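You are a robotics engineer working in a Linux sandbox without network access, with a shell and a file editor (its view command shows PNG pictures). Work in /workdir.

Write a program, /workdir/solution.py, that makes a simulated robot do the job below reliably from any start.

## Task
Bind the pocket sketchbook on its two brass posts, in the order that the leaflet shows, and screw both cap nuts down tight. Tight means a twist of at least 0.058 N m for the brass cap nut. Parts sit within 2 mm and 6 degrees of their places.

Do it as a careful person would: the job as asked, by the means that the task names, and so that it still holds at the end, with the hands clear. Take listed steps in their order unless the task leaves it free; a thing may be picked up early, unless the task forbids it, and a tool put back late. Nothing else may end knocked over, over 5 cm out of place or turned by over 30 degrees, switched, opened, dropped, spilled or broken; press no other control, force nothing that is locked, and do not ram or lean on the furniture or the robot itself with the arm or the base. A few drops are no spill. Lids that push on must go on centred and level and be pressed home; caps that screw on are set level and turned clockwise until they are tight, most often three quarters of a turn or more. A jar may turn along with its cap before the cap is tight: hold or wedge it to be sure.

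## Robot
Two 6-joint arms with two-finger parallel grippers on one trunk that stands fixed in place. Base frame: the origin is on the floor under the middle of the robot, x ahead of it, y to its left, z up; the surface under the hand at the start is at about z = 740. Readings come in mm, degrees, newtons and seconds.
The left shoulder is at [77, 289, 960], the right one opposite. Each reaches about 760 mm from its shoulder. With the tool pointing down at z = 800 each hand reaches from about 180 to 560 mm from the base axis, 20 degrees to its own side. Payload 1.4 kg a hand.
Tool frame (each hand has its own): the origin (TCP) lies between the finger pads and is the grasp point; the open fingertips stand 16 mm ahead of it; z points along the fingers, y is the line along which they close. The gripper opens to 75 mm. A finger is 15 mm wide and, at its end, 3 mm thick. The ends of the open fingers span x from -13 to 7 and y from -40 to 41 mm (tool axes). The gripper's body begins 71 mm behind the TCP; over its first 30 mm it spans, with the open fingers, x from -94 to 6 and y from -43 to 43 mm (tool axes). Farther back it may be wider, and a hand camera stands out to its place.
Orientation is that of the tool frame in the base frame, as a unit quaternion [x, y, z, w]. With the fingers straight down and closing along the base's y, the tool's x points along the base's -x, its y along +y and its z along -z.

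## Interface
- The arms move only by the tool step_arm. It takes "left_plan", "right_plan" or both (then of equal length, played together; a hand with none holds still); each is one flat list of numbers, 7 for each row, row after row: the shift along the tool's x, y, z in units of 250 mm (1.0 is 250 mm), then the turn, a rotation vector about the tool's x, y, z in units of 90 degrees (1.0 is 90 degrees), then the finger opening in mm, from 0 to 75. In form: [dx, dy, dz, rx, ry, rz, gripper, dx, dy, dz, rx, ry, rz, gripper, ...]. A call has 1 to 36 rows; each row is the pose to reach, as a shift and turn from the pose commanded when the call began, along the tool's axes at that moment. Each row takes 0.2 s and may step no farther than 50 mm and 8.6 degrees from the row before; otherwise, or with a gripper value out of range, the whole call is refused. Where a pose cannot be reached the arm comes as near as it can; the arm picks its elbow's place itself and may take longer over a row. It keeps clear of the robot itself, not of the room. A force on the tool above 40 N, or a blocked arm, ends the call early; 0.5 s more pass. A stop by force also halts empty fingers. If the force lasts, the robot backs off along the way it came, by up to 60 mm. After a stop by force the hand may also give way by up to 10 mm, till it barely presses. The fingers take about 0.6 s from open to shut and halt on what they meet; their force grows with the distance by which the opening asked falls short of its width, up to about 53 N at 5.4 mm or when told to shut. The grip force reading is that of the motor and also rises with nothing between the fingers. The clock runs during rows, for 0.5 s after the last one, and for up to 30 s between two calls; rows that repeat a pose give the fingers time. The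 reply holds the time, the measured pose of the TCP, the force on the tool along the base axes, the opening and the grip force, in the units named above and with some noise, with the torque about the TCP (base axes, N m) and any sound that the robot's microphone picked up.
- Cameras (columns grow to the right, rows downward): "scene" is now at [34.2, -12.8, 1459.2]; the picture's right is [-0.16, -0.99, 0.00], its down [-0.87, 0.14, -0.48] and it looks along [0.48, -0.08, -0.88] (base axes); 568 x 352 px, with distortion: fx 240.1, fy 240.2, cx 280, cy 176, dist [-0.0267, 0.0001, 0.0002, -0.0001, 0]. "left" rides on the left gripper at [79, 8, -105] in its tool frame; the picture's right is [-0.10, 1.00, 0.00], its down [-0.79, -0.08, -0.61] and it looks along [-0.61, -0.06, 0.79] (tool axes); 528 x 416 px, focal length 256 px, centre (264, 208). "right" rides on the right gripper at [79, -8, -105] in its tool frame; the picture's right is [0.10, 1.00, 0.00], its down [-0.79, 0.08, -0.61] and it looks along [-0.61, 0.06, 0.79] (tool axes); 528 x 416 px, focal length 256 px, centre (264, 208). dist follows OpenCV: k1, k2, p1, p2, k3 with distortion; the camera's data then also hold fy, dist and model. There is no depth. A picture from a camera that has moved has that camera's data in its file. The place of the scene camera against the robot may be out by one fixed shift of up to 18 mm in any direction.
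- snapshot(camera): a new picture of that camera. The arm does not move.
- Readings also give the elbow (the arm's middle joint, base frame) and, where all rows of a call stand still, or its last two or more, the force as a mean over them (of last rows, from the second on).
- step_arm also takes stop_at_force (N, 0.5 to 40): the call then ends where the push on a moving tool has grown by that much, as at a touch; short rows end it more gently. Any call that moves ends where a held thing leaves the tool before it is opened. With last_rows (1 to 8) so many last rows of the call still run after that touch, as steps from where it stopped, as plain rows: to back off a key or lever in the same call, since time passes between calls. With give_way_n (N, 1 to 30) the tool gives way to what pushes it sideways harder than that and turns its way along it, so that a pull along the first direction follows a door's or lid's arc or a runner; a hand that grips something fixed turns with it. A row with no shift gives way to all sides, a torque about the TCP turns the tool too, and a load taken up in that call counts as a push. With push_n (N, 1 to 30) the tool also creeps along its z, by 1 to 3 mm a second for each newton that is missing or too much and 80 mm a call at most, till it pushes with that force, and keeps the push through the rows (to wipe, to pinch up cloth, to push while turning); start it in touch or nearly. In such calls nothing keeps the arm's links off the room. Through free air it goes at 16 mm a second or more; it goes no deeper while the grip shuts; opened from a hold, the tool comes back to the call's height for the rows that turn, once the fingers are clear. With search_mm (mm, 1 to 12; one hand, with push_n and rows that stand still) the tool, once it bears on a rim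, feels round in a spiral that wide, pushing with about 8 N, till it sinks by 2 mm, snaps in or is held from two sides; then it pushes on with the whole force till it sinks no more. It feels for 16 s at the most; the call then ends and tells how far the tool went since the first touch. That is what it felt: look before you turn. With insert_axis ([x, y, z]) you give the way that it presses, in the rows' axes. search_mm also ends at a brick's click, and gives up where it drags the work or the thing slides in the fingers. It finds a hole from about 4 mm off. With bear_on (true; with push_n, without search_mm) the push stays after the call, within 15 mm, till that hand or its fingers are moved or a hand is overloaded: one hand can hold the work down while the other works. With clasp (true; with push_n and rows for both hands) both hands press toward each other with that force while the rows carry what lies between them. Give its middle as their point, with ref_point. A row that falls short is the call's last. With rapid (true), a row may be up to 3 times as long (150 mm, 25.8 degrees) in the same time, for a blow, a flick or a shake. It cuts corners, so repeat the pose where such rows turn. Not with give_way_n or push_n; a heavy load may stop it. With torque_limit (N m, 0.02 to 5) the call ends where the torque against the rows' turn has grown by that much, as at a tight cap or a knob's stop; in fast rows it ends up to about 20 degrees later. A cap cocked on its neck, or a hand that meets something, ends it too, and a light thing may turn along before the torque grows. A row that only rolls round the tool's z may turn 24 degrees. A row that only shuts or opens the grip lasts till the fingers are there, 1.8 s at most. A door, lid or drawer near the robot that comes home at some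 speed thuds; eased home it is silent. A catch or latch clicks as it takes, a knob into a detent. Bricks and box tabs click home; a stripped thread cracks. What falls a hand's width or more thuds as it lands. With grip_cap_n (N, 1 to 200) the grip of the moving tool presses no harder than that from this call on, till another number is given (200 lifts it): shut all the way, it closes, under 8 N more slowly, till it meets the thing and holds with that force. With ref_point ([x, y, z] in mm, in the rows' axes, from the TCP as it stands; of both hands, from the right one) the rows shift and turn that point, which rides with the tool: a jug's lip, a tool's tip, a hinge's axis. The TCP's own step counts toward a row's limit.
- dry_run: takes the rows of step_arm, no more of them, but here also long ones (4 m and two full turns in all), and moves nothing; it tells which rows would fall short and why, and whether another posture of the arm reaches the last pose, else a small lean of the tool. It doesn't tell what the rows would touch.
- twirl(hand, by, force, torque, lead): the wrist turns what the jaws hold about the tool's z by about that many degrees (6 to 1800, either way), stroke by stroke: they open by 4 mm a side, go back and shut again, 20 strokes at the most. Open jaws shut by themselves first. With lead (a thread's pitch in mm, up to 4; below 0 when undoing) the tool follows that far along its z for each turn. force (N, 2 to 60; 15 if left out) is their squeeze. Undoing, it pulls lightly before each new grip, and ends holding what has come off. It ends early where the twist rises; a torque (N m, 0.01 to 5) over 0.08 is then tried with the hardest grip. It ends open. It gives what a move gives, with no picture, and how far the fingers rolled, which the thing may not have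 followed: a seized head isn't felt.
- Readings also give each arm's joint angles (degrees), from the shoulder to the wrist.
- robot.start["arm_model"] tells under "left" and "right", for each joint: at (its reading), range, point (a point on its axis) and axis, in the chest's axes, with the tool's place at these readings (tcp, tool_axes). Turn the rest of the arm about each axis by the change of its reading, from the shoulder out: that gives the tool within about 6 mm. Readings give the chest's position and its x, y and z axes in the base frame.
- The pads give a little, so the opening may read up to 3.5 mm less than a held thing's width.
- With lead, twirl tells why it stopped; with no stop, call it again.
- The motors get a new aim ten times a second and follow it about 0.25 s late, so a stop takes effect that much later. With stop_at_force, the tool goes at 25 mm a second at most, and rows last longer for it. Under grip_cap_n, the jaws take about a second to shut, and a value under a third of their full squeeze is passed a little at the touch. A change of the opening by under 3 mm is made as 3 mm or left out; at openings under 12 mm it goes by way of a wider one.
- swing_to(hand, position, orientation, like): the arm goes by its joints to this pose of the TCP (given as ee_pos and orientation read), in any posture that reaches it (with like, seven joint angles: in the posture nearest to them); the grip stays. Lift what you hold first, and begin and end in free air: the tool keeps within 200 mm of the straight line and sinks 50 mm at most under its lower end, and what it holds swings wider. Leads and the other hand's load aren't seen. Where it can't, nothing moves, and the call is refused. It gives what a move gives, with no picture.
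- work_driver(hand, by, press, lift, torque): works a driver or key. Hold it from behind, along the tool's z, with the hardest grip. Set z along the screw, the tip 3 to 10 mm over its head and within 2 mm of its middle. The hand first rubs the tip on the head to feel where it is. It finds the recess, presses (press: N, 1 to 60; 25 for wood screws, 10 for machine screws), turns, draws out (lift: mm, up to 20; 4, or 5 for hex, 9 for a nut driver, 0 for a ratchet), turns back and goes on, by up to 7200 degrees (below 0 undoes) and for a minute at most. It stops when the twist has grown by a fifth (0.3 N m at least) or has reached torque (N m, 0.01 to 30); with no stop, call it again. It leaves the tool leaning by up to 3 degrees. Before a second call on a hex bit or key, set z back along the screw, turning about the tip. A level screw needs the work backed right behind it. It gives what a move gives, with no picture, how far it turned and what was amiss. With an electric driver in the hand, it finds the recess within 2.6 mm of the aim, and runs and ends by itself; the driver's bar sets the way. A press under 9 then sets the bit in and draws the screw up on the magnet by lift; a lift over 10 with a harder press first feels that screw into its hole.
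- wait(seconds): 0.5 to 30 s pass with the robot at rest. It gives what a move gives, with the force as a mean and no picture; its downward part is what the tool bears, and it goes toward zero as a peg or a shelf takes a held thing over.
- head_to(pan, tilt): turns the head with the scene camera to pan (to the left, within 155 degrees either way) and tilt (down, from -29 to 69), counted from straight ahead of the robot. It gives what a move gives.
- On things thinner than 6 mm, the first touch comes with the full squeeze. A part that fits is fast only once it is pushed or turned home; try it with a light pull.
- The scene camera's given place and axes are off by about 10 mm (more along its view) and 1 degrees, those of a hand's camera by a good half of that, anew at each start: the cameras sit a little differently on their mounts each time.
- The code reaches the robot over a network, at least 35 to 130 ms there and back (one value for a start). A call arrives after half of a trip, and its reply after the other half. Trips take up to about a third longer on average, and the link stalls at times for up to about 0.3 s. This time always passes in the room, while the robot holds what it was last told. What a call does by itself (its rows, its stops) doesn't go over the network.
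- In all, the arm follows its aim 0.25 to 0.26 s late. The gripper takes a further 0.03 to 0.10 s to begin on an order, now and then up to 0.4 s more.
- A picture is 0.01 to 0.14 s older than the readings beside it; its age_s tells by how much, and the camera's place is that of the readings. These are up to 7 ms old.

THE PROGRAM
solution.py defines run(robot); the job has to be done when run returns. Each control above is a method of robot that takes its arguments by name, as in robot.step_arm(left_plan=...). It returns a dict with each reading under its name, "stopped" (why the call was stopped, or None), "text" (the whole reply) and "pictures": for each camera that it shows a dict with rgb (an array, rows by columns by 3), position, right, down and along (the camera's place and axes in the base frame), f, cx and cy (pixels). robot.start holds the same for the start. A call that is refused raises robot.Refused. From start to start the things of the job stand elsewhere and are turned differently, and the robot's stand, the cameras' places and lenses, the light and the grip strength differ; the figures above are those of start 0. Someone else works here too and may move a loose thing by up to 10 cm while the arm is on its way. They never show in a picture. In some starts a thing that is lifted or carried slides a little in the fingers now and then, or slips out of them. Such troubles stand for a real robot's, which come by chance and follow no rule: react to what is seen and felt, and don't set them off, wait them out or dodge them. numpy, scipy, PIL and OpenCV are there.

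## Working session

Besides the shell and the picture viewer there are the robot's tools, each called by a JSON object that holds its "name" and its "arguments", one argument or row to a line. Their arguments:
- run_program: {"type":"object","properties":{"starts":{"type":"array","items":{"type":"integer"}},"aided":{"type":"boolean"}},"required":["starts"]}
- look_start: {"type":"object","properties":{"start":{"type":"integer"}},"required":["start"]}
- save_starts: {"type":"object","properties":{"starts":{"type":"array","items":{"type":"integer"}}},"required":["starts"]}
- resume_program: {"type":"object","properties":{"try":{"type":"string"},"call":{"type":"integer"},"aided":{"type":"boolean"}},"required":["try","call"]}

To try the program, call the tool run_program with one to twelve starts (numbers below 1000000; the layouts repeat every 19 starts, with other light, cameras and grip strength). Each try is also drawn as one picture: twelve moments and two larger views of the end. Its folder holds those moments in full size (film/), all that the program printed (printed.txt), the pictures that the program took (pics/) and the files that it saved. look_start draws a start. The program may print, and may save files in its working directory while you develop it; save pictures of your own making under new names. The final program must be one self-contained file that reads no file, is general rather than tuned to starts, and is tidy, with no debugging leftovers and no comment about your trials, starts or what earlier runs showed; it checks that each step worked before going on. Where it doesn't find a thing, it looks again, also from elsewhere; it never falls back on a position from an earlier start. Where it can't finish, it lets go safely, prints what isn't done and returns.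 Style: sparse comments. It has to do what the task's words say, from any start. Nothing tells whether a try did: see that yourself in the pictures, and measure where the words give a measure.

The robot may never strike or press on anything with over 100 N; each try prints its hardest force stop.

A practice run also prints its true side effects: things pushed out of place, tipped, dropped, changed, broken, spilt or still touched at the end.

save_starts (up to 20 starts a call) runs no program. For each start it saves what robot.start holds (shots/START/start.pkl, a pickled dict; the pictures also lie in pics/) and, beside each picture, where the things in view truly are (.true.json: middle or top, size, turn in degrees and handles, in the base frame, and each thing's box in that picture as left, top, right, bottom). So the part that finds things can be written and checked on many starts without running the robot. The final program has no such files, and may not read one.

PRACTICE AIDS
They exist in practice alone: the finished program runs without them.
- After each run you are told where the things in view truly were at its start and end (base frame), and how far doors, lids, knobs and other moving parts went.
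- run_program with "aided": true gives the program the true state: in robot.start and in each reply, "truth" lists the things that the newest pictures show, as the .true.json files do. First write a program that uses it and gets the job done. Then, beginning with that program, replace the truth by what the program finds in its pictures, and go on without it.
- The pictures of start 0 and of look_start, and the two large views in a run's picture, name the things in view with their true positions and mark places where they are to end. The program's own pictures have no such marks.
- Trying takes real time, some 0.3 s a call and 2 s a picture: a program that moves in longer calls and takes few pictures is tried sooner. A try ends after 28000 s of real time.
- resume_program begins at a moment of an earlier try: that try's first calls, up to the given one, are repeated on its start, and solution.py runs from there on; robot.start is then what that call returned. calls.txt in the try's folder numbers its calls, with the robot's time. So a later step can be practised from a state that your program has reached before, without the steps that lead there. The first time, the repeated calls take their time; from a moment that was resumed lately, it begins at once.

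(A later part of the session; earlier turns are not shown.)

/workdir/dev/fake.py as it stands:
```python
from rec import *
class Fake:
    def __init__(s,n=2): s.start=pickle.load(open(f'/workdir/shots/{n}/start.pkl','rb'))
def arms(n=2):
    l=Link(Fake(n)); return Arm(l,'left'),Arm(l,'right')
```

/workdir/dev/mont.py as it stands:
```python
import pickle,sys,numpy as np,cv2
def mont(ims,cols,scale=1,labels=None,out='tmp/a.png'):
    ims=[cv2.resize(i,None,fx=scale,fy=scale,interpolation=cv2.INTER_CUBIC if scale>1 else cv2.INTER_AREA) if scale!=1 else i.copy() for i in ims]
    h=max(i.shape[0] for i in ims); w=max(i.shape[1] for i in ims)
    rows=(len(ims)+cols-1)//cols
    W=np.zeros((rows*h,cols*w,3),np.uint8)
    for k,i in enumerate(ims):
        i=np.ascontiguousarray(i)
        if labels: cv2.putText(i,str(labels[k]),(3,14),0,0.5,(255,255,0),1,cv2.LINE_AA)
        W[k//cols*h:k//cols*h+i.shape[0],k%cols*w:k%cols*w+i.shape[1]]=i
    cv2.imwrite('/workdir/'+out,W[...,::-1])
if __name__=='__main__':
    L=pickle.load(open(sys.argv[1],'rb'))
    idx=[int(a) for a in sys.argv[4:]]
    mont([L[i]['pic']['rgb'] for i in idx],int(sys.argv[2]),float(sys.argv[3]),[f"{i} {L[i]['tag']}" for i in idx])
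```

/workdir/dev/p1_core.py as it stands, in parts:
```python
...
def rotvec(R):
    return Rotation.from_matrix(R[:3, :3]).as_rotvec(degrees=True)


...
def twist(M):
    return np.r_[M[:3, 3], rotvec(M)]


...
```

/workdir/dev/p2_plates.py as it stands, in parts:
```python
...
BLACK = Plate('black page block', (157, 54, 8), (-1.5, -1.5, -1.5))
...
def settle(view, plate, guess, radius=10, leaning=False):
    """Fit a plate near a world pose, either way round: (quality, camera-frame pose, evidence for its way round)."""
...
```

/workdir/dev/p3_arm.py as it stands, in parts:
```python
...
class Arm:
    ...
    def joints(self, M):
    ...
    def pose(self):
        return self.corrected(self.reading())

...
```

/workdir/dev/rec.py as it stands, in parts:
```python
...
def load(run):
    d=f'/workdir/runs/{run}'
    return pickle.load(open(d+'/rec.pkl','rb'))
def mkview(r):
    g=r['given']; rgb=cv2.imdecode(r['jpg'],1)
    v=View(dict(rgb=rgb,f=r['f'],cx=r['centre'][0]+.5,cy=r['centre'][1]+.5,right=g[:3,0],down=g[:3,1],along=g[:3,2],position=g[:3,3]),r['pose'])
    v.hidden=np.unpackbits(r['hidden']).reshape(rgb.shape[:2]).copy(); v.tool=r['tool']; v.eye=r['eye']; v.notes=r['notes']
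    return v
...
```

{"name": "run_program", "arguments": {
  "starts": [2,5,1]
}}

```text
start 2: the program crashed; ended at 410 s after 259 calls; force stops 0; side effects: pocket cover is still touched; picture: runs/014_start2/film.png
truly, at the start (base frame, mm): sketchbook back middle [397.0, 15.0, 762.0], turned 14.0 degrees; black page block middle [481.0, -365.0, 759.0], turned 0.0 degrees; orange divider middle [481.0, 310.0, 756.0], turned 9.0 degrees; kraft page block middle [462.0, 393.0, 759.0], turned 9.0 degrees; pink divider middle [486.0, -280.0, 756.0], turned 0.0 degrees; white page block middle [484.0, -195.0, 759.0], turned 180.0 degrees; painted cover middle [491.0, 226.0, 757.0], turned 9.0 degrees; brass cap nut middle [370.0, 283.0, 752.0], turned 169.0 degrees; brass cap nut middle [352.0, -369.0, 752.0], turned -145.0 degrees; pages board middle [452.0, -280.0, 747.0], turned -90.0 degrees; cover board middle [448.0, 305.0, 747.0], turned -81.0 degrees
truly, at the end (base frame, mm): sketchbook back middle [395.0, 9.0, 762.0], turned 14.0 degrees; black page block middle [395.0, 7.0, 748.0], turned 14.0 degrees; orange divider middle [399.0, 10.0, 753.0], turned 14.0 degrees; kraft page block middle [393.0, 9.0, 759.0], turned 15.0 degrees; pink divider middle [400.0, 9.0, 764.0], turned 14.0 degrees; white page block middle [394.0, 7.0, 770.0], turned 13.0 degrees; painted cover middle [395.0, 11.0, 790.0], turned 13.0 degrees; brass cap nut middle [352.0, -369.0, 752.0], turned -145.0 degrees; pages board middle [452.0, -280.0, 747.0], turned -90.0 degrees; cover board middle [448.0, 305.0, 747.0], turned -81.0 degrees; binding leaflet middle [743.0, 38.0, 873.0], turned -88.0 degrees
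.86  2.43  0.12  0.37 -0.12] [-0.4, 1.6, -0.3]
p88 c235   home [ 0.57 -1.75 -1.99  0.04 -0.34 -0.1 ] 0
p89 c237 track 1.0 49 [-0.49 -0.18 -0.08  0.   -0.   -0.07] E [ 0.4   0.43  4.58 -0.39 -0.04  0.3 ] [0.4, -0.1, -0.4]
p89 c237   home [ 0.5  -0.67  0.47 -0.4   0.15  0.41] 1
p90 c239 track 1.0 53 [ 0.26  0.15  0.13  0.   -0.   -0.05] E [ 1.15 -0.43  6.08 -0.15  0.1   0.07] [1.3, -0.4, 0.3]
p90 c239   home [ 1.57  0.34  1.71 -0.22 -0.05  0.19] 0
p91 c241 track 0.96 47 [-0.18 -0.56 -0.16  0.   -0.    0.  ] E [ 0.49 -0.1   2.7   0.15 -0.02 -0.04] [0.4, -0.8, 1.0]
p91 c241   home [ 0.2   0.17 -1.39  0.04  0.07  0.01] 1
p92 c243 track 1.0 46 [ 0.1   0.07  0.03  0.01 -0.   -0.03] E [-0.16  0.24  3.2   0.21  0.14 -0.  ] [0.2, 0.6, -1.1]
p92 c243   home [-0.34 -0.19 -0.87  0.16 -0.02  0.03] 2
p93 c245 track 0.78 40 [ 0.33  0.14 -0.24  0.01 -0.   -0.13] E [-0.89 -0.81 -0.86 -0.05  0.   -0.23] [0.6, 0.0, 2.3]
p94 c248 book 0.91 1 [-0.16 -0.04 -0.27 -0.58 -0.73  0.18]
p94 c248   level left [0.43 0.82] -0.35 had [ 1.28  1.6  -1.65]
p94 c248 seat [ 0.1  -0.02  0.01  0.    0.   -0.88]
p95 c250 track 0.73 51 [-1.99  0.18 -0.43  0.02 -0.   -0.35] E [ 1.57 -1.52  4.55 -0.65  0.17  0.43] [0.6, 0.6, 0.5]
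p95 c250   home [ 1.65  1.18  0.09 -0.66 -0.14  0.66] 0
p96 c252 track 0.76 42 [ 0.99  1.38 -0.39 -0.01 -0.    0.25] E [-2.34 -0.37  2.7   0.34  0.22 -0.59] [-0.5, 1.0, 0.1]
p96 c252   home [-2.54  0.83 -0.9   0.22 -0.16 -0.51] 0
p97 c254 track 0.77 47 [-0.6   1.95 -0.59  0.01 -0.01 -0.06] E [-0.18 -0.46  3.85 -0.06  0.15  0.02] [0.6, 1.4, -0.5]
p97 c254   home [-0.2   0.45 -0.21 -0.06 -0.06  0.05] 1
p98 c256 track 0.81 47 [ 0.5  -1.41 -0.15  0.01 -0.   -0.1 ] E [-0.27 -0.24  4.17  0.2   0.02  0.01] [-1.7, 1.2, -0.9]
p98 c256   home [-0.23  0.27  0.2   0.1   0.06  0.01] 2
p99 c258 track 0.84 45 [ 0.51 -0.94 -0.55  0.01 -0.   -0.14] E [ 0.23 -0.06  1.85  0.06 -0.04  0.09] [0.7, -0.9, 3.7]
Traceback (most recent call last):
  File "solution.py", line 1208, in run
    job.stack_next()
    ~~~~~~~~~~~~~~^^
  File "solution.py", line 1197, in stack_next
    self.thread(arm)
    ~~~~~~~~~~~^^^^^
  File "solution.py", line 1177, in thread
    raise Trouble(f'the {plate.name} does not go over the posts')
<run_path>.Trouble: the painted cover does not go over the posts

start 5: the program crashed; ended at 128 s after 69 calls; force stops 0; side effects: none; picture: runs/014_start5/film.png
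truly, at the start (base frame, mm): sketchbook back middle [430.0, 43.0, 762.0], turned 55.0 degrees; black page block middle [381.0, -365.0, 759.0], turned 0.0 degrees; orange divider middle [398.0, 320.0, 756.0], turned 2.0 degrees; kraft page block middle [389.0, 404.0, 759.0], turned 2.0 degrees; pink divider middle [386.0, -280.0, 756.0], turned 0.0 degrees; white page block middle [384.0, -195.0, 759.0], turned 180.0 degrees; painted cover middle [397.0, 234.0, 757.0], turned 2.0 degrees; brass cap nut middle [292.0, 366.0, 752.0], turned 4.0 degrees; brass cap nut middle [271.0, -242.0, 752.0], turned 124.0 degrees; cover board middle [364.0, 318.0, 747.0], turned -88.0 degrees; pages board middle [352.0, -280.0, 747.0], turned -90.0 degrees; binding leaflet middle [674.0, 63.0, 873.0], turned -84.0 degrees
truly, at the end (base frame, mm): sketchbook back middle [414.0, 25.0, 762.0], turned 7.0 degrees; black page block middle [413.0, 23.0, 748.0], turned 7.0 degrees; orange divider middle [398.0, 320.0, 756.0], turned 2.0 degrees; kraft page block middle [389.0, 404.0, 759.0], turned 2.0 degrees; pink divider middle [386.0, -280.0, 756.0], turned 0.0 degrees; white page block middle [383.0, -195.0, 759.0], turned -180.0 degrees; painted cover middle [397.0, 234.0, 757.0], turned 2.0 degrees; brass cap nut middle [292.0, 366.0, 752.0], turned 4.0 degrees; brass cap nut middle [271.0, -242.0, 752.0], turned 124.0 degrees; cover board middle [364.0, 318.0, 747.0], turned -88.0 degrees; pages board middle [352.0, -280.0, 747.0], turned -90.0 degrees; binding leaflet middle [674.0, 63.0, 873.0], turned -84.0 degrees
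29.2
p12 c30 held 0.96 [-0.11 -0.27 -0.23 -0.44  0.18 -0.1 ]
p14 c38 see back 0.99 0.92 [-1.01  0.13  0.66 -0.39 -0.01 -0.24]
p14 c38   level left [0.38 0.08] -0.65 had [ 1.6  -0.29 -1.5 ]
CKPT 38 t 80.3
p15 c41 see black page block 0.99 1.01 [ 0.75 -0.51 -1.32 -0.78 -0.33 -0.98]
p15 c41   level right [0.77 0.35] 1.25 had [-1.04 -0.08 -0.46]
p16 c43 see black page block 0.9 0.96 [ 0.32  0.17 -1.23 -0.4  -0.21  0.14]
p16 c43   level right [0.4  0.22] 1.16 had [-0.54  0.14  0.26]
p16 c43 down [-1.31  0.22  0.54  0.1  -0.2   0.06] [-1.0, -1.0, 0.0]
p16 c43 width 53.2 29.2
p17 c48 held 0.96 [-0.43 -0.5   0.27 -0.08  0.21 -0.01]
p18 c53 book 0.97 1 [ 2.63  9.18  1.53  0.72 -0.57  0.7 ]
p18 c53   level right [-0.81  0.43] -1.79 had [-0.65 -0.47 -0.16]
p19 c55 book 0.96 1 [-0.05  0.96  0.33  0.16  0.13  0.06]
p19 c55   level right [-0.13 -0.16] -0.22 had [-1.25 -0.09 -1.94]
p19 c55 seat [-0.04  0.02  0.01  0.    0.01 -0.29]
p20 c57 track 1.0 76 [ 1.39 -1.6   0.35  0.02  0.   -0.3 ] E [-0.18  1.62  1.58  0.01 -0.22  0.56] [1.7, 2.7, -0.2]
p20 c57   home [-0.68 -1.94 -2.2   0.13  0.21  0.46] 0
p21 c59 track 1.0 79 [-0.04 -0.05 -0.37  0.01  0.   -0.05] E [-0.85  1.71  4.78  0.09 -0.11  0.45] [-0.6, 0.6, -0.5]
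p21 c59   home [-0.66 -1.96  1.01  0.17  0.09  0.39] 0
p22 c61 track 0.99 79 [ 0.13 -0.09  0.03  0.   -0.   -0.06] E [ 0.08 -0.81  3.48 -0.19  0.18 -0.15] [-1.1, -0.7, 0.4]
p22 c61   home [-0.04  0.87 -0.63 -0.24 -0.28 -0.1 ] 1
p23 c63 track 0.99 79 [-0.01 -0.14  0.08  0.01 -0.    0.03] E [-0.02  0.29  3.39 -0.08 -0.01 -0.03] [-1.2, -0.5, 0.0]
p23 c63   home [-0.16 -0.28 -0.59 -0.01 -0.03 -0.02] 2
p24 c65 track 0.99 71 [ 0.02  0.17 -0.06  0.   -0.    0.08] E [ 0.32 -0.6  -5.91 -0.17  0.03 -0.23] [0.0, 0.7, -0.1]
p25 c69 book 0.45 5 [-2.76  5.52  0.43  2.3   0.17 -1.43]
Traceback (most recent call last):
  File "solution.py", line 1208, in run
    job.stack_next()
    ~~~~~~~~~~~~~~^^
  File "solution.py", line 1197, in stack_next
    self.thread(arm)
    ~~~~~~~~~~~^^^^^
  File "solution.py", line 1184, in thread
    self.find_book(arm, view, view.hidden, 12)
    ~~~~~~~~~~~~~~^^^^^^^^^^^^^^^^^^^^^^^^^^^^
  File "solution.py", line 1128, in find_book
    raise Trouble('the book is not where it was')
<run_path>.Trouble: the book is not where it was

start 1: the program crashed; ended at 178 s after 93 calls; force stops 0; side effects: none; picture: runs/014_start1/film.png
truly, at the start (base frame, mm): sketchbook back middle [520.0, -113.0, 762.0], turned 154.0 degrees; black page block middle [481.0, -465.0, 759.0], turned 0.0 degrees; orange divider middle [498.0, 201.0, 756.0], turned 5.0 degrees; kraft page block middle [485.0, 285.0, 759.0], turned 5.0 degrees; pink divider middle [486.0, -380.0, 756.0], turned 0.0 degrees; white page block middle [484.0, -295.0, 759.0], turned 180.0 degrees; painted cover middle [502.0, 116.0, 757.0], turned 5.0 degrees; brass cap nut middle [296.0, 160.0, 746.0], turned -167.0 degrees; brass cap nut middle [403.0, -242.0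, 746.0], turned -95.0 degrees; pages board middle [452.0, -380.0, 747.0], turned -90.0 degrees; cover board middle [464.0, 198.0, 747.0], turned -85.0 degrees
truly, at the end (base frame, mm): sketchbook back middle [415.0, 10.0, 762.0], turned 11.0 degrees; black page block middle [414.0, 7.0, 748.0], turned 9.0 degrees; orange divider middle [498.0, 201.0, 756.0], turned 5.0 degrees; kraft page block middle [485.0, 285.0, 759.0], turned 5.0 degrees; painted cover middle [502.0, 116.0, 757.0], turned 5.0 degrees; brass cap nut middle [296.0, 160.0, 746.0], turned -167.0 degrees; cover board middle [464.0, 198.0, 747.0], turned -85.0 degrees; binding leaflet middle [749.0, -48.0, 873.0], turned -89.0 degrees; pages board middle [452.0, -380.0, 747.0], turned -90.0 degrees
63 see black page block 0.93 0.93 [-0.67 -0.88 -0.08 -0.37  0.12 -0.05]
p21 c63   level right [ 0.37 -0.11] 0.15 had [ 1.11  0.33 -0.83]
p21 c63 down [ 1.26 -0.22  1.24  0.19  0.29  0.09] [-1.5, 0.9, 0.7]
p21 c63 width 53.2 29.6
p22 c68 held 0.97 [ 0.35 -1.12 -0.19  0.01  0.1   0.48]
p23 c73 book 0.98 1 [ 2.56  6.38  1.25  0.66 -0.73  2.2 ]
p23 c73   level right [-0.79  0.59] -1.62 had [-0.07  0.63 -0.72]
p24 c75 book 0.98 1 [-0.08  0.64  0.85  0.31 -0.08 -0.08]
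p24 c75   level right [-0.32  0.02] -0.91 had [-0.49  0.95 -1.4 ]
p24 c75 seat [ 0.02  0.04  0.   -0.    0.   -0.53]
p25 c77 track 1.0 73 [ 0.97 -1.09 -0.16  0.01 -0.   -0.21] E [-0.39  0.16 -1.06 -0.14 -0.17  0.34] [-3.7, -2.6, -0.5]
p25 c77   home [-1.43 -0.37 -4.78 -0.13  0.21  0.32] 0
p26 c79 track 1.0 73 [-0.07 -0.09  0.08 -0.    0.    0.04] E [-2.11 -0.94  2.62 -0.2   0.62 -0.04] [-1.3, -1.1, -0.1]
p26 c79   home [-2.35  0.96 -1.28 -0.19 -0.62  0.05] 0
p27 c81 track 1.0 78 [ 0.15  0.12 -0.04  0.01  0.01  0.01] E [-0.85 -0.52  4.19  0.04  0.12  0.16] [-2.2, -1.0, -0.6]
p27 c81   home [-0.79  0.45  0.29  0.06 -0.04  0.15] 1
p28 c83 track 0.99 81 [-0.05 -0.3   0.08  0.01 -0.   -0.07] E [ 0.93  0.23  5.01  0.17 -0.37  0.08] [-0.8, 0.4, 0.2]
p28 c83   home [ 1.14 -0.27  0.98  0.21  0.43  0.08] 0
p29 c85 track 1.0 78 [-0.01 -0.01  0.01  0.01 -0.    0.02] E [-0.55  0.62  3.22 -0.18  0.43  0.08] [-1.2, -1.4, -0.3]
p29 c85   home [-0.72 -0.67 -0.87 -0.09 -0.38  0.19] 1
p30 c87 track 1.0 78 [ 0.04  0.07 -0.05  0.    0.   -0.01] E [-0.75  0.1   3.98 -0.11  0.44 -0.18] [-1.1, -1.5, -0.1]
p30 c87   home [-0.76 -0.01 -0.11 -0.25 -0.46 -0.14] 2
p31 c89 track 1.0 70 [ 0.11  0.16  0.01 -0.    0.    0.01] E [ 0.51  0.5  -4.7   0.05 -0.12 -0.27] [0.2, -0.1, 0.3]
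p32 c93 book 0.46 5 [-1.39  6.07  0.33  2.99  0.2  -1.09]
Traceback (most recent call last):
  File "solution.py", line 1208, in run
    job.stack_next()
    ~~~~~~~~~~~~~~^^
  File "solution.py", line 1197, in stack_next
    self.thread(arm)
    ~~~~~~~~~~~^^^^^
  File "solution.py", line 1184, in thread
    self.find_book(arm, view, view.hidden, 12)
    ~~~~~~~~~~~~~~^^^^^^^^^^^^^^^^^^^^^^^^^^^^
  File "solution.py", line 1128, in find_book
    raise Trouble('the book is not where it was')
<run_path>.Trouble: the book is not where it was
```

```bash
cd /workdir && grep -v "level\|home" runs/014_start2/printed.txt | cut -c1-150 | head -150; python3 dev/rec.py 014_start5 3 1.0 11 12 14 18 24 25
```

```text
p0 c3 calibrate left 1.0 [ 3.47  6.69 -1.87 -0.06  0.14  0.18]
p5 c13 calibrate right 0.98 [ 6.34 -4.42 -0.97  0.02 -0.14  0.09]
p9 c20 merit [array([395.,   8.]), array([ 479., -364.]), array([ 483., -280.]), array([ 488., -196.]), array([477., 307.]), array([466., 391.]), arra
 [[0.95 0.   0.   0.   0.   0.   0.  ]
 [0.   0.81 0.   0.   0.   0.   0.  ]
 [0.   0.   0.   0.   0.92 0.   0.  ]
 [0.   0.   0.   0.   0.   0.9  0.  ]
 [0.   0.   0.87 0.54 0.   0.   0.  ]
 [0.   0.   0.29 0.8  0.   0.   0.  ]
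 [0.   0.   0.   0.   0.   0.   0.89]
 [0.   0.   0.   0.   0.55 0.   0.  ]
 [0.   0.55 0.   0.   0.   0.   0.  ]
 [0.   0.   0.   0.   0.   0.   0.5 ]
 [0.   0.   0.   0.   0.   0.   0.49]
 [0.49 0.   0.   0.   0.   0.   0.  ]
 [0.   0.48 0.   0.   0.   0.   0.  ]
 [0.   0.   0.   0.   0.   0.   0.45]
 [0.   0.   0.   0.   0.   0.44 0.  ]
 [0.   0.   0.   0.   0.   0.42 0.  ]]
p9 c20 nuts 1.05@372,283 0.91@352,-364 0.09@304,215 0.08@345,499 0.06@248,-71 0.05@305,220
CKPT 20 t 45.0
p10 c23 see black page block 1.0 1.01 [ 2.36 -4.79 -1.97 -0.25 -0.04 -0.54]
p11 c25 see black page block 0.99 0.97 [-0.46  0.23 -1.06 -0.12 -0.17 -0.05]
p11 c25 down [-0.95  0.35  1.67 -0.01 -0.18  0.11] [0.1, -0.2, 0.4]
p11 c25 width 53.2 27.8
p12 c30 held 0.95 [0.08 0.32 0.01 0.06 0.18 0.77]
p13 c33 book 0.98 1 [-0.13 10.96  1.22  0.88 -0.68 -0.68]
p14 c35 book 0.97 1 [-0.68  0.73  1.05  0.36  0.38  0.06]
p14 c35 seat [-0.    0.    0.    0.01  0.    0.12]
p15 c37 track 1.0 72 [ 0.92 -2.25  0.04  0.   -0.   -0.33] E [-0.9   1.64  1.22 -0.19  0.04  0.35] [-0.9, -0.2, 0.0]
p16 c39 track 1.0 78 [ 0.21  0.01 -0.11 -0.01 -0.   -0.03] E [ 0.18 -0.45  4.57  0.15  0.01  0.  ] [0.4, 0.4, -0.2]
p17 c41 held 1.0 [ 0.25  0.3   1.94 -0.03  4.   -0.51]
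p17 c41 track 0.99 79 [-0.28 -0.14  0.26  0.01 -0.   -0.02] E [-0.32  0.41  6.44 -0.02  4.15 -0.32] [-0.5, 0.4, 0.3]
p18 c43 track 0.99 80 [ 0.15  0.19 -0.46 -0.01 -0.    0.13] E [ 0.24  0.41  3.94  0.24  0.31 -0.4 ] [1.2, 0.0, -0.1]
p19 c45 track 1.0 80 [ 0.21 -0.01 -0.22 -0.02 -0.01 -0.11] E [-0.53  0.26  4.44 -0.03  0.23 -0.1 ] [0.0, 0.5, -0.6]
p20 c47 track 1.0 74 [-0.49  0.25  0.48  0.   -0.    0.03] E [-0.25 -0.77 -6.   -0.18  0.43 -0.23] [-0.6, -0.5, 0.1]
p21 c51 book 0.93 1 [-0.53  0.94  0.27  0.18  0.04  0.15]
CKPT 51 t 93.7
p22 c55 see orange divider 0.99 0.89 [-0.56  1.59 -3.45  0.57 -0.14 -0.02]
p23 c57 see orange divider 1.0 1.1 [ 0.3   0.94 -1.57  0.4  -0.19  0.11]
p23 c57 down [-0.84  0.49  0.74 -0.04 -0.07  0.19] [-0.1, -0.5, 0.5]
p23 c57 width 53.2 27.7
p24 c62 held 1.0 [-0.09  1.52 -0.    0.11 -0.02 -0.47]
p25 c65 book 0.88 2 [  0.84 -10.72   2.28  -0.02  -1.46   0.65]
p26 c67 book 0.95 1 [ 1.37 -0.1  -0.21 -0.75 -0.25 -0.24]
p26 c67 seat [ 0.07 -0.04 -0.02 -0.01 -0.01 -0.33]
p27 c69 track 0.97 76 [-0.8  -0.89 -0.22  0.03  0.01 -0.15] E [ 0.39  1.78  2.55  0.75 -0.05  0.36] [0.7, -0.3, -0.4]
p28 c71 track 0.99 78 [ 0.05 -0.13 -0.06  0.02  0.01 -0.01] E [ 0.84  0.39  5.34 -0.02 -0.17 -0.05] [-0.3, 0.8, 0.3]
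p29 c73 track 0.97 76 [ 0.02  0.04 -0.05  0.01  0.    0.05] E [0.14 0.22 4.35 0.01 0.08 0.01] [-0.7, 0.9, 0.5]
p30 c75 track 0.98 63 [ 0.3  -0.11 -0.02  0.02  0.   -0.15] E [-0.73 -0.66 -5.42 -0.31 -0.05 -0.16] [0.4, -0.3, 1.5]
p31 c79 book 0.93 1 [-3.32 -5.05  0.15  0.63  1.11  1.17]
CKPT 79 t 137.7
p32 c83 see kraft page block 1.0 1.0 [-3.15  4.33 -1.49  0.45 -0.14  0.09]
p33 c85 see kraft page block 0.99 1.0 [-0.18  0.6  -0.82  0.25  0.04 -0.03]
p33 c85 down [-1.09  0.72  0.91 -0.23 -0.31  0.08] [0.8, 0.2, 0.1]
p33 c85 width 53.2 27.9
p34 c90 held 0.99 [ 0.38  0.72 -0.24  0.19  0.01 -0.57]
p35 c93 book 0.94 1 [-0.29  1.07 -0.83  0.89  1.27  0.13]
p36 c95 book 0.89 1 [0.94 1.42 0.1  0.97 1.68 0.32]
p36 c95 seat [-0.11  0.1   0.01  0.01  0.   -0.02]
p37 c97 track 1.0 71 [-2.18 -1.16 -0.   -0.   -0.01 -0.14] E [ 0.66  2.73  2.    0.41  0.52 -0.01] [-0.4, 0.7, 0.3]
p38 c99 track 1.0 70 [ 0.25 -0.18  0.18 -0.   -0.    0.01] E [-0.01  1.04  2.24  0.07  0.06  0.17] [0.1, -0.8, -0.9]
p39 c101 track 0.97 74 [-0.14 -0.04 -0.07 -0.01  0.   -0.07] E [ 0.04  0.05  4.47  0.12 -0.   -0.09] [-0.1, 1.1, 0.5]
p40 c103 track 0.97 61 [-0.34 -0.1   0.15 -0.02 -0.01  0.1 ] E [ 0.05 -0.49 -5.7   0.22  0.05 -0.23] [0.3, -0.1, -0.5]
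p41 c107 book 0.91 1 [ 0.43 -0.43  0.17 -0.08 -0.4  -0.24]
CKPT 107 t 180.3
p42 c111 see pink divider 1.0 1.13 [-3.11 -0.42 -1.1   0.02  0.03 -0.26]
p43 c113 see pink divider 1.0 1.14 [-0.66 -1.75 -0.64 -0.05  0.06 -0.23]
p43 c113 down [-0.37 -0.13  2.47 -0.27  0.35  0.21] [-2.3, 0.1, 0.6]
p43 c113 width 53.2 28.2
p44 c118 held 1.0 [ 0.79  0.34 -0.11 -0.19  0.01  0.17]
p45 c121 book 0.91 1 [ 0.64 12.58 -0.96  1.8   1.1  -0.34]
p46 c123 book 0.86 1 [-1.02  0.66  0.2   1.14  0.33 -0.22]
p46 c123 seat [-0.06  0.01  0.01  0.01  0.01  0.9 ]
p47 c125 track 1.0 55 [-0.39 -0.26  0.44  0.01  0.    0.01] E [ 0.65  0.86  1.99 -0.13  0.02  0.14] [0.2, 0.6, -0.4]
p48 c127 track 0.96 57 [ 0.78 -1.17  0.52  0.    0.   -0.02] E [ 0.34  0.88  3.82  0.04 -0.18  0.09] [-1.2, 0.3, 1.2]
p49 c129 track 0.96 57 [-0.5   0.17 -0.03 -0.01  0.   -0.04] E [ 0.67  0.1   4.01  0.05 -0.05 -0.18] [-0.4, -0.3, 1.0]
p50 c131 track 1.0 45 [ 0.13  0.51 -0.42 -0.01 -0.   -0.06] E [-0.25 -0.75 -5.69  0.07  0.01 -0.23] [-0.5, -0.5, 0.1]
p51 c135 book 0.98 1 [-0.24 -0.3   1.73 -1.45 -0.34 -0.04]
CKPT 135 t 223.0
p51 c135 relocate white page block 0.93 right 70.0 [  9.42  -0.   179.75] to [ 370.  -322.5  754. ] 90.0
p52 c138 see white page block 1.0 1.0 [ 4.65  2.71 -0.76  0.55 -0.01 -1.14]
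p53 c140 see white page block 0.97 1.03 [ 0.41 -1.01 -0.48  0.61  0.03  0.14]
p53 c140 down [-0.49  0.59  0.23 -0.14  0.05  0.14] [0.3, -0.7, 0.6]
p53 c140 width 53.2 28.0
p54 c145 held 1.0 [ 1.05  0.12  0.26  0.36  0.11 -0.25]
p56 c153 see white page block 1.0 1.0 [-0.17  2.03  0.66  1.44  0.96 -0.16]
CKPT 153 t 252.6
p57 c157 see white page block 1.0 1.0 [-1.98  0.17 -0.67  0.63 -0.31 -0.25]
p58 c159 see white page block 1.0 1.0 [ 1.35  1.4  -0.02  0.2  -0.06  0.23]
p58 c159 down [ 0.52  0.3  -1.05 -0.06  0.16  0.43] [-2.2, -0.3, 4.8]
p58 c159 width 53.2 28.3
p59 c165 held 1.0 [ 0.28 -0.47  0.06 -0.17  0.17  0.39]
p60 c168 book 0.98 1 [ 1.2  -0.65  0.96 -1.73 -1.52 -0.19]
p61 c170 book 0.98 1 [ 0.54 -0.34  0.4  -0.94 -1.82 -0.08]
p61 c170 seat [ 0.17 -0.01  0.01 -0.    0.    0.25]
p62 c172 track 0.98 51 [ 0.84 -2.04  0.15  0.01  0.   -0.24] E [-0.29  0.69  2.84 -0.41 -0.25  0.22] [-0.5, 0.0, 0.1]
p63 c174 track 0.98 48 [-0.31  0.46 -0.07  0.   -0.   -0.04] E [-0.67  0.65  2.11 -0.36 -0.05  0.1 ] [1.8, 2.7, -0.2]
p64 c176 track 0.96 54 [ 0.35 -0.63  0.23  0.    0.   -0.  ] E [ 0.65 -0.18  3.61  0.13 -0.19 -0.06] [0.8, 1.1, -0.1]
p65 c178 track 0.98 52 [ 0.02  0.25 -0.22  0.   -0.   -0.11] E [-0.17 -0.4   4.57  0.12 -0.12  0.07] [1.6, 1.9, -0.4]
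p66 c180 track 0.98 43 [-0.4  -0.18  0.15  0.    0.    0.03] E [-0.06 -0.56 -4.51 -0.01 -0.02 -0.05] [0.1, 0.3, 0.8]
p67 c184 book 0.99 1 [-0.44  1.28  0.31 -0.2   0.61 -0.15]
CKPT 184 t 303.1
p68 c187 see painted cover 0.95 0.64 [-0.77 -1.37 -1.57 -0.02 -0.18 -0.02]
p69 c189 see painted cover 0.96 0.65 [ 0.29  1.84 -0.66  0.01 -0.05  0.26]
p69 c189 down [-1.11 -0.92  0.27 -0.03  0.05  0.03] [-1.4, 0.5, 0.7]
p69 c189 width 55.2 28.1
p70 c194 held 0.96 [ 0.36 -1.26  0.16 -1.05 -0.14  0.57]
p71 c197 book 0.97 1 [  0.35 -11.34  -0.03  -2.59  -0.02   0.54]
p72 c199 book 0.94 1 [ 1.61 -0.42 -0.01 -2.55  0.02 -0.2 ]
p72 c199 seat [-0.04 -0.07  0.    0.   -0.   -0.5 ]
p73 c201 track 0.82 45 [-2.06  1.07 -0.47  0.01 -0.01 -0.17] E [ 0.63 -0.77  1.74 -0.32  0.24  0.35] [-0.3, 0.6, 0.4]
p74 c203 track 0.87 52 [ 0.29  0.13 -0.42  0.   -0.   -0.06] E [ 0.84 -0.75  5.53 -0.15  0.11 -0.02] [1.9, -1.8, -0.4]
p75 c205 track 0.8 50 [ 0.21 -0.24 -0.15  0.01 -0.   -0.16] E [-0.28 -0.7   5.32  0.07 -0.08  0.16] [0.0, -0.2, 0.4]
p76 c207 track 0.83 48 [ 0.33  0.65 -0.18 -0.   -0.    0.14] E [-0.26 -0.42  4.16 -0.25 -0.04 -0.21] [0.9, 0.1, 0.7]
p77 c209 track 0.62 40 [-0.19  1.16 -0.3   0.02 -0.   -0.33] E [-1.57 -0.59  1.2   0.29  0.31  0.16] [-2.0, 0.2, 3.8]
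p78 c213 book 0.91 1 [ 0.17 -0.47 -0.   -1.07 -0.37  0.08]
p78 c213 seat [ 0.02 -0.06  0.01 -0.   -0.   -0.51]
p79 c215 track 0.86 50 [-1.86  0.95 -0.43  0.03 -0.   -0.45] E [ 1.78 -0.8   2.61 -0.23  0.3   0.32] [1.0, -1.2, 1.2]
p80 c217 track 0.82 49 [ 0.01 -0.36 -0.32  0.   -0.   -0.07] E [ 0.22 -1.1   4.88 -0.25  0.01  0.07] [1.6, -1.7, -0.3]
p81 c219 track 0.81 48 [ 0.47  1.15 -0.36 -0.01 -0.    0.14] E [-0.68 -0.85  5.67  0.09  0.22 -0.18] [-1.1, 0.3, 0.3]
p82 c221 track 0.82 44 [-0.13 -0.64 -0.01  0.   -0.   -0.1 ] E [-0.16 -1.06  0.93  0.06  0.18 -0.1 ] [0.9, 0.0, 3.7]
p83 c224 book 0.93 1 [-0.1  -0.26 -0.56 -0.74 -0.08  0.06]
p83 c224 seat [ 0.04 -0.04  0.01  0.    0.   -0.93]
p84 c226 track 0.96 50 [-2.12 -1.97  0.08  0.02 -0.   -0.37] E [1.75 2.16 3.16 0.16 0.24 0.31] [0.0, 0.5, 0.1]
p85 c228 track 0.98 47 [ 0.21 -0.   -0.02  0.   -0.   -0.08] E [ 0.16 -0.18  3.78 -0.17  0.06  0.06] [0.0, 0.1, 1.5]
p86 c230 track 0.71 38 [ 0.64 -0.52 -0.11  0.02 -0.   -0.3 ] E [-1.6   0.79 -0.47  0.24  0.28  0.  ] [0.6, 0.3, 2.8]
p87 c233 book 0.91 1 [ 0.14 -0.22  0.32 -0.89  0.77 -0.07]
p87 c233 seat [-0.02 -0.1   0.01 -0.   -0.   -0.65]
p88 c235 track 0.98 46 [-1.81 -1.77 -0.17  0.01 -0.01 -0.26] E [ 0.93  1.86  2.43  0.12  0.37 -0.12] [-0.4, 1.6, -0.3]
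p89 c237 track 1.0 49 [-0.49 -0.18 -0.08  0.   -0.   -0.07] E [ 0.4   0.43  4.58 -0.39 -0.04  0.3 ] [0.4, -0.1, -0.4]
p90 c239 track 1.0 53 [ 0.26  0.15  0.13  0.   -0.   -0.05] E [ 1.15 -0.43  6.08 -0.15  0.1   0.07] [1.3, -0.4, 0.3]
p91 c241 track 0.96 47 [-0.18 -0.56 -0.16  0.   -0.    0.  ] E [ 0.49 -0.1   2.7   0.15 -0.02 -0.04] [0.4, -0.8, 1.0]
p92 c243 track 1.0 46 [ 0.1   0.07  0.03  0.01 -0.   -0.03] E [-0.16  0.24  3.2   0.21  0.14 -0.  ] [0.2, 0.6, -1.1]
p93 c245 track 0.78 40 [ 0.33  0.14 -0.24  0.01 -0.   -0.13] E [-0.89 -0.81 -0.86 -0.05  0.   -0.23] [0.6, 0.0, 2.3]
p94 c248 book 0.91 1 [-0.16 -0.04 -0.27 -0.58 -0.73  0.18]
p94 c248 seat [ 0.1  -0.02  0.01  0.    0.   -0.88]
p95 c250 track 0.73 51 [-1.99  0.18 -0.43  0.02 -0.   -0.35] E [ 1.57 -1.52  4.55 -0.65  0.17  0.43] [0.6, 0.6, 0.5]
p96 c252 track 0.76 42 [ 0.99  1.38 -0.39 -0.01 -0.    0.25] E [-2.34 -0.37  2.7   0.34  0.22 -0.59] [-0.5, 1.0, 0.1]
p97 c254 track 0.77 47 [-0.6   1.95 -0.59  0.01 -0.01 -0.06] E [-0.18 -0.46  3.85 -0.06  0.15  0.02] [0.6, 1.4, -0.5]
p98 c256 track 0.81 47 [ 0.5  -1.41 -0.15  0.01 -0.   -0.1 ] E [-0.27 -0.24  4.17  0.2   0.02  0.01] [-1.7, 1.2, -0.9]
p99 c258 track 0.84 45 [ 0.51 -0.94 -0.55  0.01 -0.   -0.14] E [ 0.23 -0.06  1.85  0.06 -0.04  0.09] [0.7, -0.9, 3.7]
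Traceback (most recent call last):
  File "solution.py", line 1208, in run
    job.stack_next()
    ~~~~~~~~~~~~~~^^
```

View /workdir/tmp/a.png

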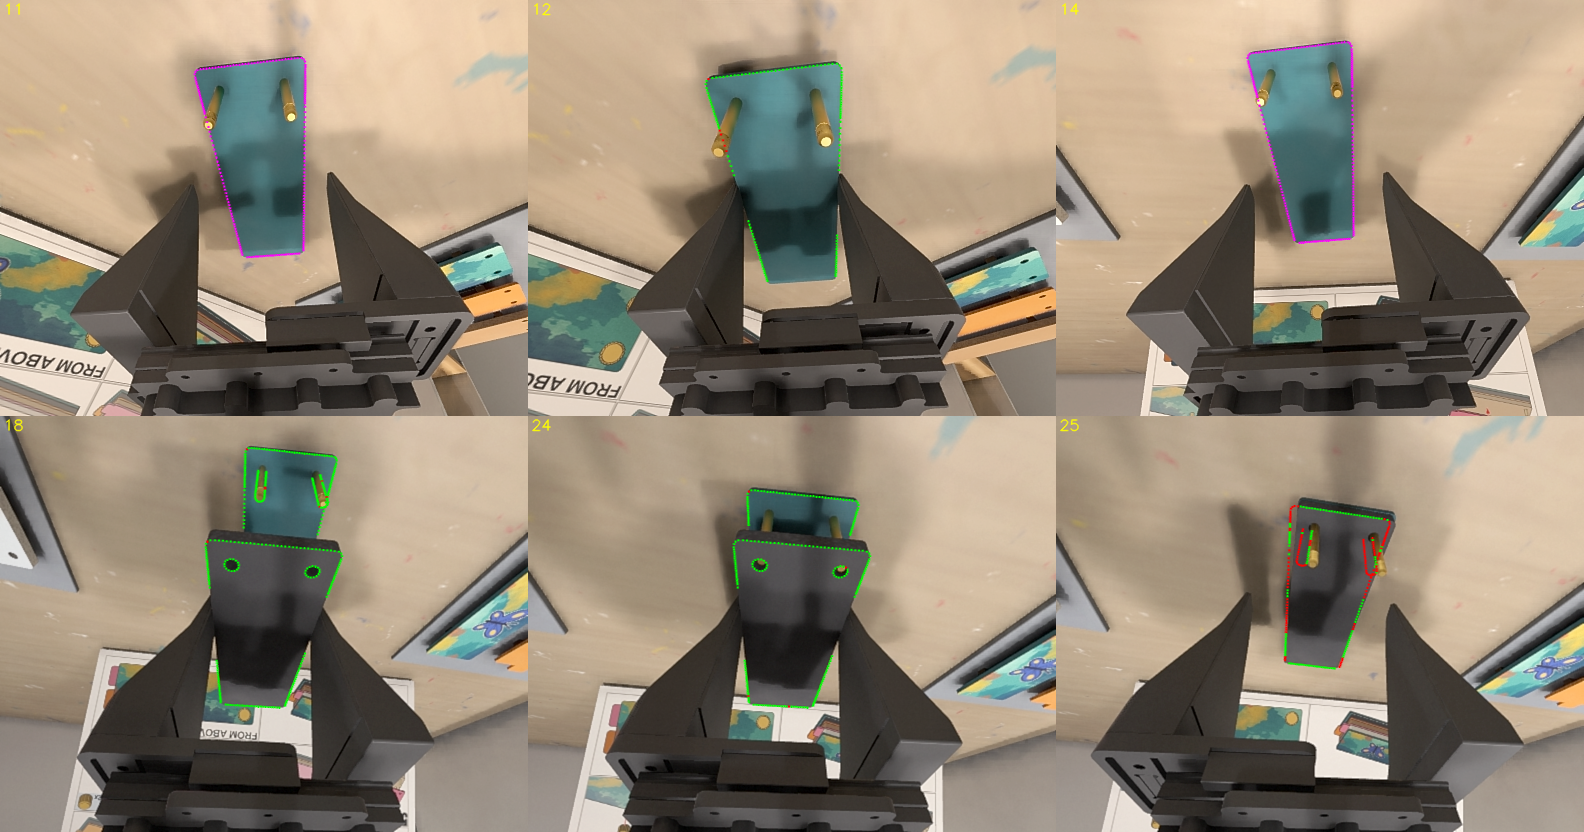

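```bash
cd /workdir && python3 - <<'E'
import sys; sys.path.insert(0,'dev')
from fake import *
for run,idx,n in (('014_start5',(19,23,24,25),5),('014_start1',(24,30,31,32),1),('014_start2',(26,29,30,31,36,39,40,41),2)):
    R=load(run); A=dict(zip(('left','right'),arms(n)))
    for i in idx:
        v=mkview(R[i]); a=A[R[i]['side']]
        s=''
        for t,k in v.notes:
            if t in('top','book'): W=v.tool@v.eye@k['M']; s+=f' {t} raw {W[:3,3]} {rotvec(W)}'
        print(i,a.side,v.tool[:3,3],a.joints(v.tool),s)
    if n!=2:
        q,M,w=settle(v,BLACK,v.pose@k['M'],20); W=v.tool@v.eye@M; print(q,W[:3,3],rotvec(W), 'in tool',twist(v.eye@M)[:3])
E
python3 dev/rec.py 014_start2 3 2.0 130,0,400,200 66 67 72 76 77 99
```

```text
19 right [391.1  19.3 806.1] [ 43.17  42.39  62.62  59.17  -5.95 -32.55]  book raw [346.06  13.92 746.21] [ 1.4   0.12 10.52]
23 right [379.7  17.  803. ] [ 43.85  44.61  67.43  56.31  -5.82 -33.25]  top raw [347.81  12.22 746.15] [ 1.4   0.15 10.09]
24 right [380.2  16.3 793.6] [ 43.73  43.71  68.13  54.76  -5.79 -33.25]  top raw [347.83  12.17 746.08] [ 1.39  0.15 10.17]
25 right [368.6  14.2 804.2] [ 44.49  46.37  70.28  55.72  -5.58 -33.26]  book raw [344.13  17.11 754.33] [3.55 0.53 9.03]
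0.9785276073619632 [343.55  20.51 754.74] [1.38 0.49 7.32] in tool [33.    9.97 43.88]
24 right [390.3   2.4 804.2] [ 42.22  44.67  67.25  56.74  -6.88 -30.19]  book raw [348.06  -5.07 745.47] [ 0.7  -1.05 11.94]
30 right [376.8  -0.8 802.3] [ 42.81  47.23  72.34  54.07  -6.28 -30.89]  top raw [349.29  -6.21 745.54] [ 0.68 -1.01 11.62]
31 right [378.   -0.  793.9] [ 42.82  46.55  73.26  51.96  -6.4  -30.98]  top raw [349.22  -6.14 745.51] [ 0.66 -1.   11.64]
32 right [367.8  -3.7 803. ] [ 43.34  48.9   75.12  53.14  -6.31 -31.07]  book raw [346.59  -0.53 753.79] [ 3.49 -0.47 11.1 ]
0.9263803680981595 [346.11   2.42 753.86] [ 0.95 -0.73  9.57] in tool [30.06 10.24 43.75]
26 left [372.1   2.8 808.7] [-43.81  49.46  74.46  56.49  12.76  54.69]  book raw [329.49  -6.95 752.81] [-0.4  -2.92 11.35]
29 left [357.5  -1.4 803.9] [-45.25  50.9   78.19  53.97  12.17  56.44]  top raw [328.75  -8.07 752.89] [-0.31 -2.83 11.19]
30 left [357.2  -2.7 794.1] [-45.42  49.91  79.    51.94  12.19  56.31]  top raw [328.58  -8.14 752.82] [-0.3  -2.8  11.05]
31 left [347.2  -2.8 815. ] [-46.73  52.69  78.43  56.32  13.13  57.47]  book raw [327.07 -13.71 757.06] [ 0.28 -1.6  12.56]
36 left [370.8  -2.5 806.1] [-43.97  47.78  72.09  58.47  11.84  56.54]  book raw [327.97 -11.56 755.75] [ 0.82 -0.52 13.03]
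39 left [356.2  -7.3 802.6] [-45.51  48.16  73.63  58.41  11.38  58.41]  top raw [326.27 -13.46 756.12] [ 0.7  -0.68 12.83]
40 left [356.   -8.  792.4] [-45.6   46.93  74.01  56.95  11.4   58.44]  top raw [325.75 -13.77 756.17] [ 0.68 -0.66 12.93]
41 left [347.4 -10.  816.7] [-46.64  50.33  73.89  60.53  11.6   59.79]  book raw [326.92 -14.01 764.44] [ 0.47 -1.75 12.7 ]
```

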